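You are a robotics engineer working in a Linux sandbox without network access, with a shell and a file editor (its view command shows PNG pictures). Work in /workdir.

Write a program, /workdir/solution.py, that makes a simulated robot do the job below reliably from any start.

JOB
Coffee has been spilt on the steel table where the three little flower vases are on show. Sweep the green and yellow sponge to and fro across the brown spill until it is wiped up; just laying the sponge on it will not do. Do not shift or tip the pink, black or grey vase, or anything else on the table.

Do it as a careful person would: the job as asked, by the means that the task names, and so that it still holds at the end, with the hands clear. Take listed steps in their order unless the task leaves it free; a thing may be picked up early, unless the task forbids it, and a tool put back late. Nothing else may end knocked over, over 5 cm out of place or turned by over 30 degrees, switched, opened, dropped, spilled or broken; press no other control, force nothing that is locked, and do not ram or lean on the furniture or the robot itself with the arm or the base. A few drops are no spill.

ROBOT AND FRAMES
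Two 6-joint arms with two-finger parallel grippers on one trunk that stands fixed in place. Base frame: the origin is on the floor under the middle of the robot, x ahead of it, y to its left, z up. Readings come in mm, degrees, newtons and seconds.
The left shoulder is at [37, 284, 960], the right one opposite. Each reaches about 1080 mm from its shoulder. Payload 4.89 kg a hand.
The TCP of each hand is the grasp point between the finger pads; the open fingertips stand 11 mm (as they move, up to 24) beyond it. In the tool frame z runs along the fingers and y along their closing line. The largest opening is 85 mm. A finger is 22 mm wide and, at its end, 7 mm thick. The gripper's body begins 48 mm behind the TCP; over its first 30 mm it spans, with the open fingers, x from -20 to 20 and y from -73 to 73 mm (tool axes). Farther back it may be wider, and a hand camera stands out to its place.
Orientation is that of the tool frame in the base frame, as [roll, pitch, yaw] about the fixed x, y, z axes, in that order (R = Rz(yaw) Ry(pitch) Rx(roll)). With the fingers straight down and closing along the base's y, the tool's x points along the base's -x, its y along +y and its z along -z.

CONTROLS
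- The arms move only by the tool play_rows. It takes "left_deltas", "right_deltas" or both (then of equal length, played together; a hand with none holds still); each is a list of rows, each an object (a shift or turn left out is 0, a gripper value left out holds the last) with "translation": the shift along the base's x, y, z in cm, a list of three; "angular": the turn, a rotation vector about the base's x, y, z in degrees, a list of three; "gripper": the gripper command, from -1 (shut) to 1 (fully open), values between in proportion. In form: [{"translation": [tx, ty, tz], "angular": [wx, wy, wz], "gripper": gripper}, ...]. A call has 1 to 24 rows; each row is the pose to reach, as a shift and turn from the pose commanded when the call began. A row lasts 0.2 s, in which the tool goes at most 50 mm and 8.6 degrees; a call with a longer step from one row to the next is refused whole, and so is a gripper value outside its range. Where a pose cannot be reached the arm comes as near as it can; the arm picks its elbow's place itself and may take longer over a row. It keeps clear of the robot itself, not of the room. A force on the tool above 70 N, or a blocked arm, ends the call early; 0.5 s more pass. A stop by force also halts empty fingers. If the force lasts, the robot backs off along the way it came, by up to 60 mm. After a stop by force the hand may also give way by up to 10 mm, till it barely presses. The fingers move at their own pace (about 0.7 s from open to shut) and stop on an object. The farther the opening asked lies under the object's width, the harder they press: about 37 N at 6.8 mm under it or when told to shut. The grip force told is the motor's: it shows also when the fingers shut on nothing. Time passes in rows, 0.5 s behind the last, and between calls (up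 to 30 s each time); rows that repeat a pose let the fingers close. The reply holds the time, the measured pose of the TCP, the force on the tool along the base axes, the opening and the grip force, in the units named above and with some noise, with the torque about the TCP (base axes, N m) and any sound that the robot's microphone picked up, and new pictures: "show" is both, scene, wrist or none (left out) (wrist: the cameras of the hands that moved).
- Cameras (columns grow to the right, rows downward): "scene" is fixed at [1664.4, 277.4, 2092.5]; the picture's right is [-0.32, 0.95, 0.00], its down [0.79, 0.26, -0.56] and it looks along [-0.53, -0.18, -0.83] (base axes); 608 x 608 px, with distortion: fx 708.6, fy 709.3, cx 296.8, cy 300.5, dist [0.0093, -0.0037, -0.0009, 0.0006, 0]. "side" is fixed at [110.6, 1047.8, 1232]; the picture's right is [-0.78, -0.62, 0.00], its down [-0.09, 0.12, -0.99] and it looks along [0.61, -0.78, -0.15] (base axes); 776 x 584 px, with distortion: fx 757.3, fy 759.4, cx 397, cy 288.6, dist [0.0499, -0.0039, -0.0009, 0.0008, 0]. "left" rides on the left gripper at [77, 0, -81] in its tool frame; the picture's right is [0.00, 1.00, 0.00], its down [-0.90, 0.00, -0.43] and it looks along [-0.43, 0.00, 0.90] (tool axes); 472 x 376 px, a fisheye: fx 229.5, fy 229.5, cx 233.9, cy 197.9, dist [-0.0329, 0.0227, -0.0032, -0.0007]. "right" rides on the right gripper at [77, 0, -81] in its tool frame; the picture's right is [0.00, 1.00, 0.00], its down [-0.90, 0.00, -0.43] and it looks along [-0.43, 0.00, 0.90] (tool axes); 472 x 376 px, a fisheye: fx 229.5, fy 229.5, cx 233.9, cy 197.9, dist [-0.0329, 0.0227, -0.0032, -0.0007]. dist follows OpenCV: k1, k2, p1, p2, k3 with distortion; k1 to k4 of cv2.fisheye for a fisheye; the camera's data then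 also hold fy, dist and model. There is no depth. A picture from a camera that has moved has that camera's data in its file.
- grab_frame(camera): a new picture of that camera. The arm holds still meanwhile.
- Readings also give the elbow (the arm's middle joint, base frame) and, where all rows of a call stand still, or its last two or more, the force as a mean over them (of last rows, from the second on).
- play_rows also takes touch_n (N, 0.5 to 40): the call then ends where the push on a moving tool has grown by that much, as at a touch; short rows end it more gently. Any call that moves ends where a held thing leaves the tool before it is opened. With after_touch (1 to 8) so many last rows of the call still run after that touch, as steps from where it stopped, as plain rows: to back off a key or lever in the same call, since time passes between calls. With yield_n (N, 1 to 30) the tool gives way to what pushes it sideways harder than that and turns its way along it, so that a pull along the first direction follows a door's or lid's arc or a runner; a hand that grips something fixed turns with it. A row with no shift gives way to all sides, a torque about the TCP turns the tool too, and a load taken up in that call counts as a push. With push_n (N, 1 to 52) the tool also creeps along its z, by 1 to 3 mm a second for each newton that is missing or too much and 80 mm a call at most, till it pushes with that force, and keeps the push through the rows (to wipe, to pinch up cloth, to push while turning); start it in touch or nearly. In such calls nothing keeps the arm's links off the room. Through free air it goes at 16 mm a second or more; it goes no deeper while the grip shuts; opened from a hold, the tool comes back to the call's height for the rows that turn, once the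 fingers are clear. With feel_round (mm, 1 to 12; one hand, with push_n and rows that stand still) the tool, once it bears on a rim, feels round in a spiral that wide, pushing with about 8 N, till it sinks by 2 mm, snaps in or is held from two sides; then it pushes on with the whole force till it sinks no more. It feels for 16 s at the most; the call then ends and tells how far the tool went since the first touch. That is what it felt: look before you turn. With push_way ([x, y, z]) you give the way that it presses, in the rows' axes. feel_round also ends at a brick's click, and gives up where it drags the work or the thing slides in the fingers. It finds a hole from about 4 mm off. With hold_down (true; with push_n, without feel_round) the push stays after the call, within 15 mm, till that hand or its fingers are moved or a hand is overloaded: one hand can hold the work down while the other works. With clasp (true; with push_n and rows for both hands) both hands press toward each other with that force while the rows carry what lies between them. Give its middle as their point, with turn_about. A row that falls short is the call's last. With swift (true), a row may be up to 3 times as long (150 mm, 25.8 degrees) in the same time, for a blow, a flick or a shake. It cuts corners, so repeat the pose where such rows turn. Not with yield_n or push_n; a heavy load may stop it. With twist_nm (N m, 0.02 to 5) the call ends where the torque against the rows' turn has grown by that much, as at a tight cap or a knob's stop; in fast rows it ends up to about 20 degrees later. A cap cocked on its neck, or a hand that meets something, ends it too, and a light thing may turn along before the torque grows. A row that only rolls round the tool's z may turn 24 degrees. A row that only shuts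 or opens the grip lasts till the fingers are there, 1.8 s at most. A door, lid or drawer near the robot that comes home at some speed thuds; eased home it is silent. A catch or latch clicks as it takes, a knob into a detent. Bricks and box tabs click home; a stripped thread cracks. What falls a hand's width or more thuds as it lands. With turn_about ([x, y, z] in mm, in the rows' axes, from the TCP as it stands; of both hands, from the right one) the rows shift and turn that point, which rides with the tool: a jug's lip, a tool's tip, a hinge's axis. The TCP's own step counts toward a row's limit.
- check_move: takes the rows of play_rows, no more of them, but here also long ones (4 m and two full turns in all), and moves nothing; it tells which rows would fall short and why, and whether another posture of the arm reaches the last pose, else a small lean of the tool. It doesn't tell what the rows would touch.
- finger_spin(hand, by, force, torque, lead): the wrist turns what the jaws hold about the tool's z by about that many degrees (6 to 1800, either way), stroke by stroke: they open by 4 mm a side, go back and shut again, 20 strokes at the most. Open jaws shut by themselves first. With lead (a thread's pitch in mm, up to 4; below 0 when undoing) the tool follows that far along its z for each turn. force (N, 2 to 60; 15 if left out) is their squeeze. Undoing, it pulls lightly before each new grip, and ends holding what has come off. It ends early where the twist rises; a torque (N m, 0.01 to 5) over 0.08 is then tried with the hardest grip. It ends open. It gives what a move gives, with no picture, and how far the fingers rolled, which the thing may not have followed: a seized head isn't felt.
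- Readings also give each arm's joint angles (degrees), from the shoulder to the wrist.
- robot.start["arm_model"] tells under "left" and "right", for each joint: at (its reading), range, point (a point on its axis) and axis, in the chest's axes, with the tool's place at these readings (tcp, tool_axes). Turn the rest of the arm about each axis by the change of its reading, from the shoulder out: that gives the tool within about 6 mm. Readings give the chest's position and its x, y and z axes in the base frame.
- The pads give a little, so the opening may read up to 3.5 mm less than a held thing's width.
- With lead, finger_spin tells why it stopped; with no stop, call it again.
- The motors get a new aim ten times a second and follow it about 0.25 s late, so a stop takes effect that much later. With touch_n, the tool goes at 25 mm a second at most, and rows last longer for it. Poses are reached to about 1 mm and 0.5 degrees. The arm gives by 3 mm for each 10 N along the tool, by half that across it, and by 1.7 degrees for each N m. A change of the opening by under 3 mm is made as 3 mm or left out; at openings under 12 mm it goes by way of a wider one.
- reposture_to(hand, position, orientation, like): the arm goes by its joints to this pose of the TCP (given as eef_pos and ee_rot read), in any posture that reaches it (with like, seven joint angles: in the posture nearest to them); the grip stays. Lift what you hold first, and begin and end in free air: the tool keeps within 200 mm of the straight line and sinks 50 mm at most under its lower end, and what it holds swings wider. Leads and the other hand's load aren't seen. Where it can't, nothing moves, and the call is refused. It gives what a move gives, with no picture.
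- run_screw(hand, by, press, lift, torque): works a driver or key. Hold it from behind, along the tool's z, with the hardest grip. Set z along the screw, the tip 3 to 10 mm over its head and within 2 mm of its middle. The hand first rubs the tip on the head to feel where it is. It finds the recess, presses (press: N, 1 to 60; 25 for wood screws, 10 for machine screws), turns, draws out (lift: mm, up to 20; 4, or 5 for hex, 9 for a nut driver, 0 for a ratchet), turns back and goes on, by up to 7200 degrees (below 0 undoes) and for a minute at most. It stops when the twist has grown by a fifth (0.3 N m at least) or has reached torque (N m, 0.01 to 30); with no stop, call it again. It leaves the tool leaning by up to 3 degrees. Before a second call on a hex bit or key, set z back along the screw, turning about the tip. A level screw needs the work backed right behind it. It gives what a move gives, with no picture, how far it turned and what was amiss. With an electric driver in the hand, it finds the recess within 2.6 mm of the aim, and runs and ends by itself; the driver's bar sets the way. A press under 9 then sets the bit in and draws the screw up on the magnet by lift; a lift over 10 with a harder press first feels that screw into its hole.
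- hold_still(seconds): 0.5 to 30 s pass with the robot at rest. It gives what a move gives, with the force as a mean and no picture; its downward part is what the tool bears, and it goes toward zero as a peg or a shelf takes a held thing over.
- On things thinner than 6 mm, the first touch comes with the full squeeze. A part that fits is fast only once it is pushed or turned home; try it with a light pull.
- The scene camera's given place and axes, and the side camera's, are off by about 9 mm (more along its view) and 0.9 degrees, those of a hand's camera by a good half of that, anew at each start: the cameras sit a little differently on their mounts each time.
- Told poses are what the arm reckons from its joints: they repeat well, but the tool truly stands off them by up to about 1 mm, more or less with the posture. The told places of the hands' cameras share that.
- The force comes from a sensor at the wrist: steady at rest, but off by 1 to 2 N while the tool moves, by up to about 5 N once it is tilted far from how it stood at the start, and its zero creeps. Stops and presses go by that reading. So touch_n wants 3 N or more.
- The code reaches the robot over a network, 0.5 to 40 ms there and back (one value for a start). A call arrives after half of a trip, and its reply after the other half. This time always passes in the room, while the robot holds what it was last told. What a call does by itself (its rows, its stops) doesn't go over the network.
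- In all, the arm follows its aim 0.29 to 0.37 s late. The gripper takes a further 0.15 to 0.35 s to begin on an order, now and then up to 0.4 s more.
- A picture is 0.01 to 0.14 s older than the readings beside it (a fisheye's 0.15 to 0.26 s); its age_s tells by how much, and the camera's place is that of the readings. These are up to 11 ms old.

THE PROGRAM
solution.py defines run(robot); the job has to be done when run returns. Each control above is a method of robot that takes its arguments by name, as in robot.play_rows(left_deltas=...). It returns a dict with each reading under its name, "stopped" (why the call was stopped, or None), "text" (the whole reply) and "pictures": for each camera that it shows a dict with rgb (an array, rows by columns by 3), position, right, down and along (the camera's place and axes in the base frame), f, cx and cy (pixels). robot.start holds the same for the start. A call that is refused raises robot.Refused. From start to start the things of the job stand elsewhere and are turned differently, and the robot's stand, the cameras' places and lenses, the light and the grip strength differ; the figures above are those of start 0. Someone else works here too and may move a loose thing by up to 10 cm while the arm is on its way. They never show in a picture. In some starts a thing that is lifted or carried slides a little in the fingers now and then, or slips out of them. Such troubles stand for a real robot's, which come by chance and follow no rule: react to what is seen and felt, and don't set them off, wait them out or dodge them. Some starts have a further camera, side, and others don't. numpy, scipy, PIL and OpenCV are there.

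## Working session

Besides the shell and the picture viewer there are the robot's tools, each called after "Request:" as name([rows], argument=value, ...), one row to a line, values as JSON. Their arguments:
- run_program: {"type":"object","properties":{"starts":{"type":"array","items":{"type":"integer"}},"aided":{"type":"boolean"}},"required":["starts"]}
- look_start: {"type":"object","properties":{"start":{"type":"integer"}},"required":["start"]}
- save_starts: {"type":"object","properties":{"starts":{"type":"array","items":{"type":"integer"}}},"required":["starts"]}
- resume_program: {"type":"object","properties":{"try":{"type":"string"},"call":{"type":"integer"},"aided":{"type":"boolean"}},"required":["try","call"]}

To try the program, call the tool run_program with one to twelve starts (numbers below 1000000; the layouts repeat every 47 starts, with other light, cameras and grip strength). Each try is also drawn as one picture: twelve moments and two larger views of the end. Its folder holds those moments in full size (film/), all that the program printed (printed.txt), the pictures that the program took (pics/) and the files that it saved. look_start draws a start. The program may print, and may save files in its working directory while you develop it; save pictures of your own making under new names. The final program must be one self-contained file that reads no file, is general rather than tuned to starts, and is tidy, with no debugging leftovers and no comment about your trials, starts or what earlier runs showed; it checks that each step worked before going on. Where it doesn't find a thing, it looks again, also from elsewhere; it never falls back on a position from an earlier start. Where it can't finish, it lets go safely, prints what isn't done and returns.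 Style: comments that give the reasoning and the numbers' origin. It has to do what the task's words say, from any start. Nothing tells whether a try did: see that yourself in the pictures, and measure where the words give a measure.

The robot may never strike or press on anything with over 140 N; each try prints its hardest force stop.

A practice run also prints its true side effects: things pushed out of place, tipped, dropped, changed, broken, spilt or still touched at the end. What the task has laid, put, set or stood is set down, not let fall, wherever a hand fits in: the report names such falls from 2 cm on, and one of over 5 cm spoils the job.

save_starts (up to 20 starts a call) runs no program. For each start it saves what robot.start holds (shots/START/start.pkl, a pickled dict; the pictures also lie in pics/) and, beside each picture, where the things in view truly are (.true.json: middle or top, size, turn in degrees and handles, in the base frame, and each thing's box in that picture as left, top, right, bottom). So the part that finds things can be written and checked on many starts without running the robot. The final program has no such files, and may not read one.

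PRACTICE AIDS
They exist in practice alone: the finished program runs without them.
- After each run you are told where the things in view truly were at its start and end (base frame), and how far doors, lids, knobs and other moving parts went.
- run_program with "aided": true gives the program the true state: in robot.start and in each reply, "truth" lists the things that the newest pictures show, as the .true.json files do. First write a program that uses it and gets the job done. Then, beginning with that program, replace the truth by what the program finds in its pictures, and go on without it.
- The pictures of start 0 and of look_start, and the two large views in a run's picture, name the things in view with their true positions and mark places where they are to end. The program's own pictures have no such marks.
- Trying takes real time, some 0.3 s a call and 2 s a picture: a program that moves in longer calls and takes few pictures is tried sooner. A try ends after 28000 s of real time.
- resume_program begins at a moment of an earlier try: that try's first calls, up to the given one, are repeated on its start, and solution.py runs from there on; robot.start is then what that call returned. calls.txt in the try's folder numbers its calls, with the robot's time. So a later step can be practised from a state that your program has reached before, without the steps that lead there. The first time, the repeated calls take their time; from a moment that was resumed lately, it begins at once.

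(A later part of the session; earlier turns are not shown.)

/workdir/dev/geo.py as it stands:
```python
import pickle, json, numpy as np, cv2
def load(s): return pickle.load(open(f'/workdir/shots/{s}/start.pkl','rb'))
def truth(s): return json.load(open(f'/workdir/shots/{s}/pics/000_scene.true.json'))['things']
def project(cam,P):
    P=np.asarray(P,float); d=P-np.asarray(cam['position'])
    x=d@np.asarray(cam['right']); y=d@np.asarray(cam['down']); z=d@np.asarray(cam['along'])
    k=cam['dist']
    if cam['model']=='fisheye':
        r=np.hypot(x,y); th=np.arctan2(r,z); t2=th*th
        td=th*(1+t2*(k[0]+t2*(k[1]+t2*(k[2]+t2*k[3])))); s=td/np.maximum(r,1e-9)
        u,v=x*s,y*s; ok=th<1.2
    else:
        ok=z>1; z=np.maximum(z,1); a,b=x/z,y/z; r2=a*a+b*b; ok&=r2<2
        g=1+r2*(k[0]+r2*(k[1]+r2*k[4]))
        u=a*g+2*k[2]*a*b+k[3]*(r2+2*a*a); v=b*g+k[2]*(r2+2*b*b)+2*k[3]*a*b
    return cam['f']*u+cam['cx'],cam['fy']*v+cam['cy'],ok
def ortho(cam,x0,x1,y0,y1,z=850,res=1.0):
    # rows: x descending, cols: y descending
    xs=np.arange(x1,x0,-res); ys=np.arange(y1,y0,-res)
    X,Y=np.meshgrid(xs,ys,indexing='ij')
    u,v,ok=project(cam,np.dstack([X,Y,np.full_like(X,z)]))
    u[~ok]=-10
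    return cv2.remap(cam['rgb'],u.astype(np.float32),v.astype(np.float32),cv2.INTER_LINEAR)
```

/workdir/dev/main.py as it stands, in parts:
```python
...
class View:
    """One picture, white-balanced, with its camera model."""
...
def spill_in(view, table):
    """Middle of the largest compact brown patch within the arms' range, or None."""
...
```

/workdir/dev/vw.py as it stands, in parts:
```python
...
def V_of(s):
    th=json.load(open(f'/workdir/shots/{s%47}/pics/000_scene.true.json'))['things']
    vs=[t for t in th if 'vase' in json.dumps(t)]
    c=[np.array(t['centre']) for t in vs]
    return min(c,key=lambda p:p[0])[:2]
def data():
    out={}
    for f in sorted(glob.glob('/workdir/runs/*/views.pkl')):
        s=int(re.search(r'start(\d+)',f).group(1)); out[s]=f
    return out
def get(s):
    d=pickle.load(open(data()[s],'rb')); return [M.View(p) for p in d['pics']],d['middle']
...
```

View /tmp/a.png

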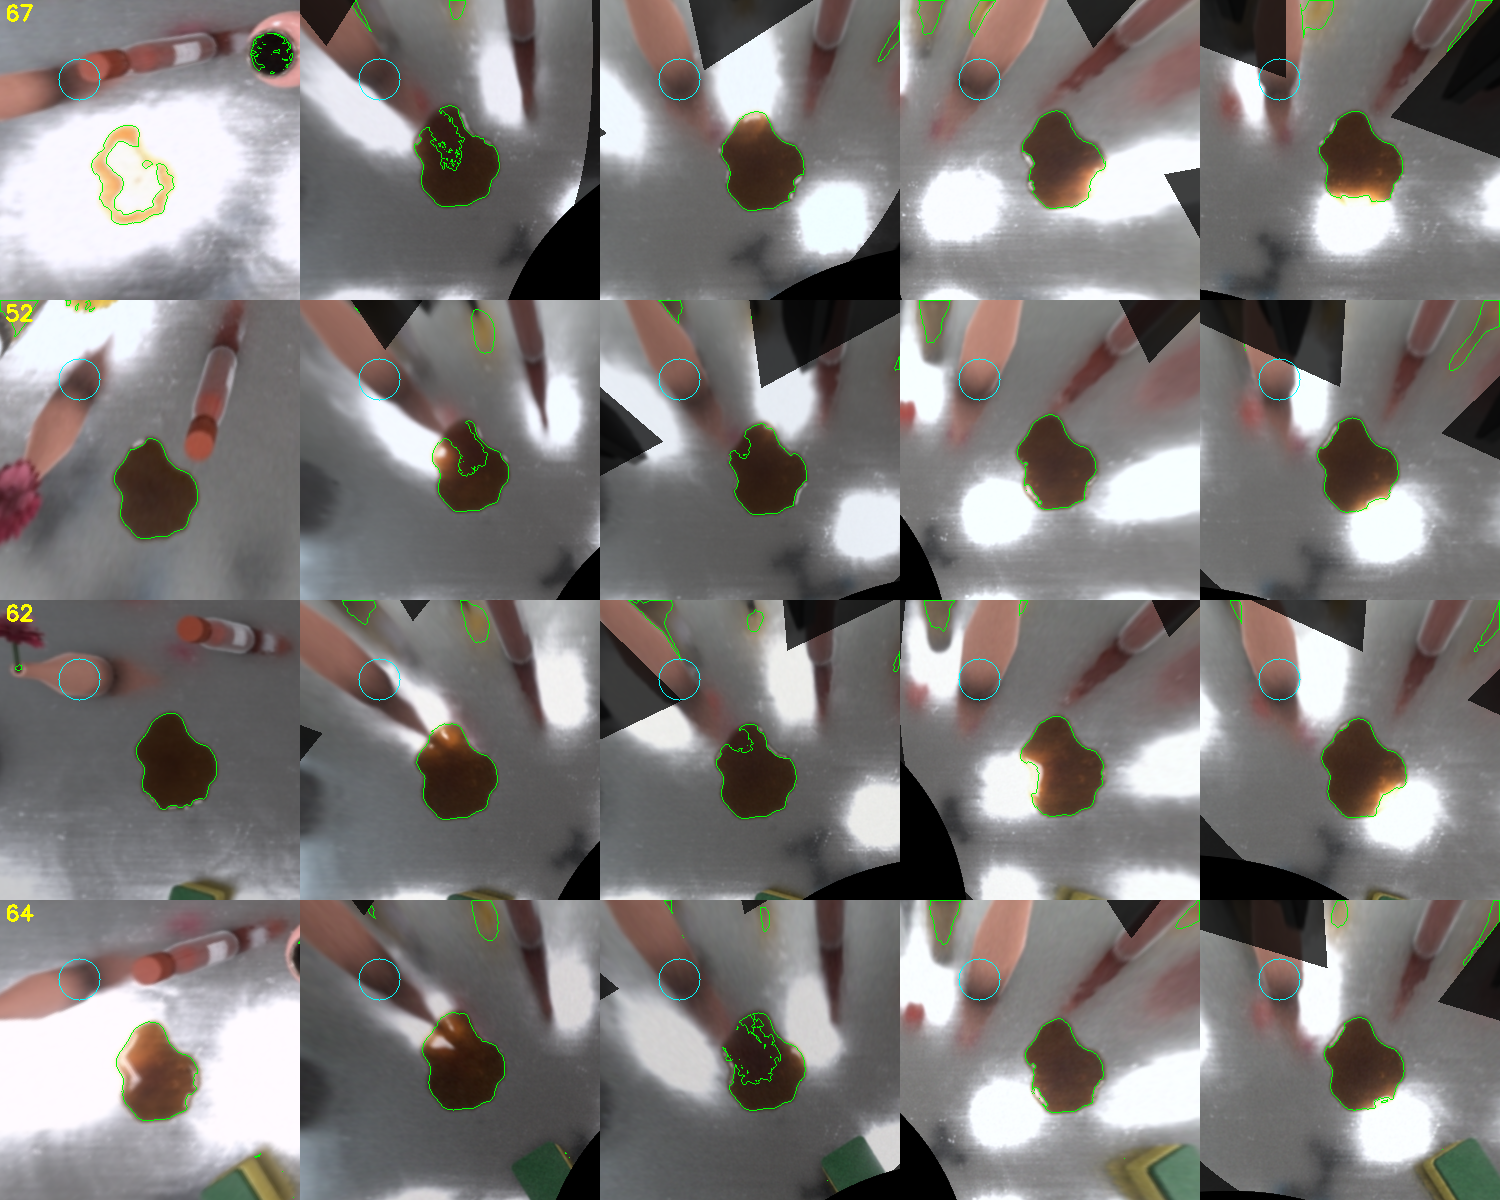

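```bash
cd /workdir/dev; cat > t3.py <<'EOF'
from vw import *
from geo import load
def e(p,V): return '     -     ' if p is None else '%5.0f %5.0f'%tuple(p-V-(-130,-120))
for s in data():
    vs,mid=get(s); V=V_of(s)
    print(s,e(mid,V),*['|'+e(M.spill_in(v,850),V) for v in vs])
for s in range(47):
    d=load(s); V=V_of(s)
    print(s,*['|'+c[:2]+e(M.spill_in(M.View(d['pictures'][c]),850),V) for c in ('scene','side','left','right') if c in d['pictures']])
EOF
python t3.py
```

```text
47   -16   -11 |  -16   -10 |   -6    -8 |  -10    -5 |    4    -3 |   -2     1
48    12   -31 |   11   -31 |   -3     0 |  -11    -3 |   -0    -1 |   -5     2
49     1     4 |    1     4 |   -2    -0 |  -27   -12 |   -2     2 |   -3    -0
50     6   -13 |    6   -13 |   -7    -7 |  -17    -5 |    2     8 |   -5     8
51    -9   -11 |   -9   -10 |   -3    -3 |   -5    -1 |    6   -17 |    6    -4
52   -40     8 |  -40     8 |  -20   -15 |  -12   -12 |    3     6 |   -3     4
53    -9    -6 |   -9    -5 |   -4    -7 |  -11    -6 |   -0     3 |   -5     4
54    -7   -11 |   -7   -11 |   -2    -1 |   -5    -1 |   -4     3 |   -6     3
55    10    -6 |   11    -6 |   -3    -6 |  -14    -9 |   -4    -2 |   -5    -1
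56    -5    -6 |   -5    -6 |  -18   -10 |  -19    -2 |   -8    -9 |    2    -6
57    17    12 |   17    12 |   -4     3 |   -7     2 |    1    -8 |    8     2
58   -14    10 |  -14    10 |   -8    -7 |  -12    -5 |    2    -5 |    5     1
59    -5    -5 |   -5    -5 |    4     5 |  -18    -7 |   -4     9 |   -8     4
60     4    -1 |    4    -1 |   -7    -9 |  -13    -6 |    1     1 |    0     4
61    -8    -8 |   -8    -8 |   -6    -8 |  -21   -16 |    1   -13 |    7   -11
62     4   -23 |    3   -23 |  -13     6 |  -18     6 |   -5    -4 |   -7    -2
63     5   -22 |    5   -22 |    4     4 |  -12   -10 |    1    -7 |   -4    -4
64   -12     7 |  -12     7 |    2    -4 |  -24   -21 |   -3    -6 |   -1    -5
65    18     5 |   18     5 |   -3    -8 |  -11    -7 |   -6    -3 |   -2     1
66   -16    16 |  -16    16 |   -3     3 |    1    -5 |    0   -14 |    2    -6
67   -23    79 |  -23    78 |   -8     3 |    3    -1 |    6    -2 |    8    -0
68     9    18 |    9    18 |    2    -3 |  -11   -11 |   -3    -4 |    1     1
69     5   -18 |    5   -18 |    0    -2 |   -9    -6 |   -7    -4 |   -4    -6
70   -21    12 |  -22    12 |    6    -0 |   -9   -12 |   -2    -4 |   -1    -3
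71   -27    18 |  -27    18 |  -12    -9 |  -17    -6 |    8    -4 |    3     3
72    -4   -33 |   -4   -33 |   -3   -12 |  -18   -12 |    9    -1 |    4     4
73    13    -2 |   13    -1 |   -5    -5 |  -30   -15 |   -0   -12 |    5    -8
74    -3     3 |   -3     3 |   -3    -5 |   -6    -5 |  -11    -5 |   -1    -5
75   -12    -3 |  -12    -3 |    2     0 |   -8    -6 |    5    -4 |   -3     1
76    -6    12 |   -6    12 |    9    10 |    1    -2 |    1    -0 |    4     6
77   -18   -11 |  -18   -11 |   -1    -2 |  -25   -15 |   -2    -0 |   -6    -2
78     7    18 |    7    18 |   -0     4 |   -8    -4 |    3   -10 |    2     1
79    -2    18 |   -2    18 |    2    -1 |   -6    -8 |    0    -4 |    3    -2
80   -15    18 |  -14    18 |    3     5 |   -2     2 |   -5    -7 |   -5    -4
81     8   -14 |    8   -14 |   -3    -9 |   -9    -7 |   -8     1 |   -7    -1
82   -46   -22 |  -46   -23 |    4    -3 |  -13   -15 |    3    -4 |    4    -0
0 |sc    3   -21 |si  164   177 |le   -7     9 |ri     -     
1 |sc  -14    11 |si  -24   -13 |le     -      |ri     -     
2 |sc   17    -9 |si     -      |le     -      |ri     -     
3 |sc  -17    27 |si  -42     3 |le  -41   -14 |ri     -     
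4 |sc    5    -6 |si  203   345 |le -263  -526 |ri     -     
5 |sc  -11     3 |si     -      |le     -      |ri     -     
6 |sc    8    14 |si   -0    -7 |le   -9     7 |ri     -     
7 |sc    9     5 |si   -7    11 |le  -58    -5 |ri     -     
8 |sc  -17   -15 |si  147   171 |le     -      |ri     -     
9 |sc  -13   -15 |si     -      |le     -      |ri     -     
10 |sc    3     9 |si   -4    -5 |le     -      |ri     -     
11 |sc  -24   -11 |si  -24   -16 |le     -      |ri  -19   -57
12 |sc   -9   -46 |si  -27    -6 |le  -45    25 |ri     -     
13 |sc  -16     7 |si  -21   -17 |le  -21    -5 |ri     -     
14 |sc  -11    19 |si     -      |le     -      |ri     -     
15 |sc   12   -10 |si     -      |le     -      |ri     -     
16 |sc   -5   -10 |si   47    31 |le     -      |ri     -     
17 |sc  -10   -15 |si   25    21 |le     -      |ri     -     
18 |sc   16    -8 |si   16   -23 |le     -      |ri     -     
19 |sc  -28     8 |si  -21     8 |le  -32    -6 |ri     -     
20 |sc    1   -16 |si   21    10 |le   -8   -10 |ri     -     
21 |sc    9    -5 |si  111   223 |le     -      |ri     -     
22 |sc   12    22 |si  -12    14 |le     -      |ri     -     
23 |sc    9    24 |si    9     8 |le  -49    -2 |ri     -     
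24 |sc  -29   -21 |si   13    21 |le     -      |ri     -     
25 |sc  -17    -1 |si   23    -7 |le  -22    35 |ri     -     
26 |sc   -0     2 |si  -11    33 |le  -31     0 |ri     -     
27 |sc   -3    40 |si  106   212 |le     -      |ri     -     
28 |sc    6     1 |si   56    12 |le  -49   -16 |ri     -     
29 |sc    9     4 |si  -23    27 |le     -      |ri     -     
30 |sc  -30   -19 |si     -      |le     -      |ri     -     
31 |sc   18   -10 |si   -7    12 |le     -      |ri     -     
32 |sc  -12     4 |si     -      |le     -      |ri     -     
33 |sc  -28    -6 |si   -7    37 |le    3    10 |ri     -     
34 |sc    2   -20 |si   51    56 |le  -38    -0 |ri     -     
35 |sc  -10    -2 |si  -22    -5 |le     -      |ri     -     
36 |sc   18     3 |si   17    15 |le  -44   -15 |ri     -     
37 |sc   25    -1 |si    2     6 |le     -      |ri     -     
38 |sc    6    -0 |si    5    35 |le  -37   -17 |ri     -     
39 |sc  -10    -2 |si     -      |le     -      |ri     -     
40 |sc   -6    -1 |si     -      |le  -45    -5 |ri     -     
41 |sc    2     0 |si   -7    -8 |le     -      |ri     -     
42 |sc  -20    -4 |si  -37     6 |le     -      |ri     -     
43 |sc   15   -18 |si    3    18 |le  -60    -0 |ri     -     
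44 |sc   -3     5 |si   -6    27 |le   -5     1 |ri     -     
45 |sc    3     1 |si  143   151 |le     -      |ri     -     
46 |sc  -20    14 |si  -34   -35 |le     -      |ri     -     
```

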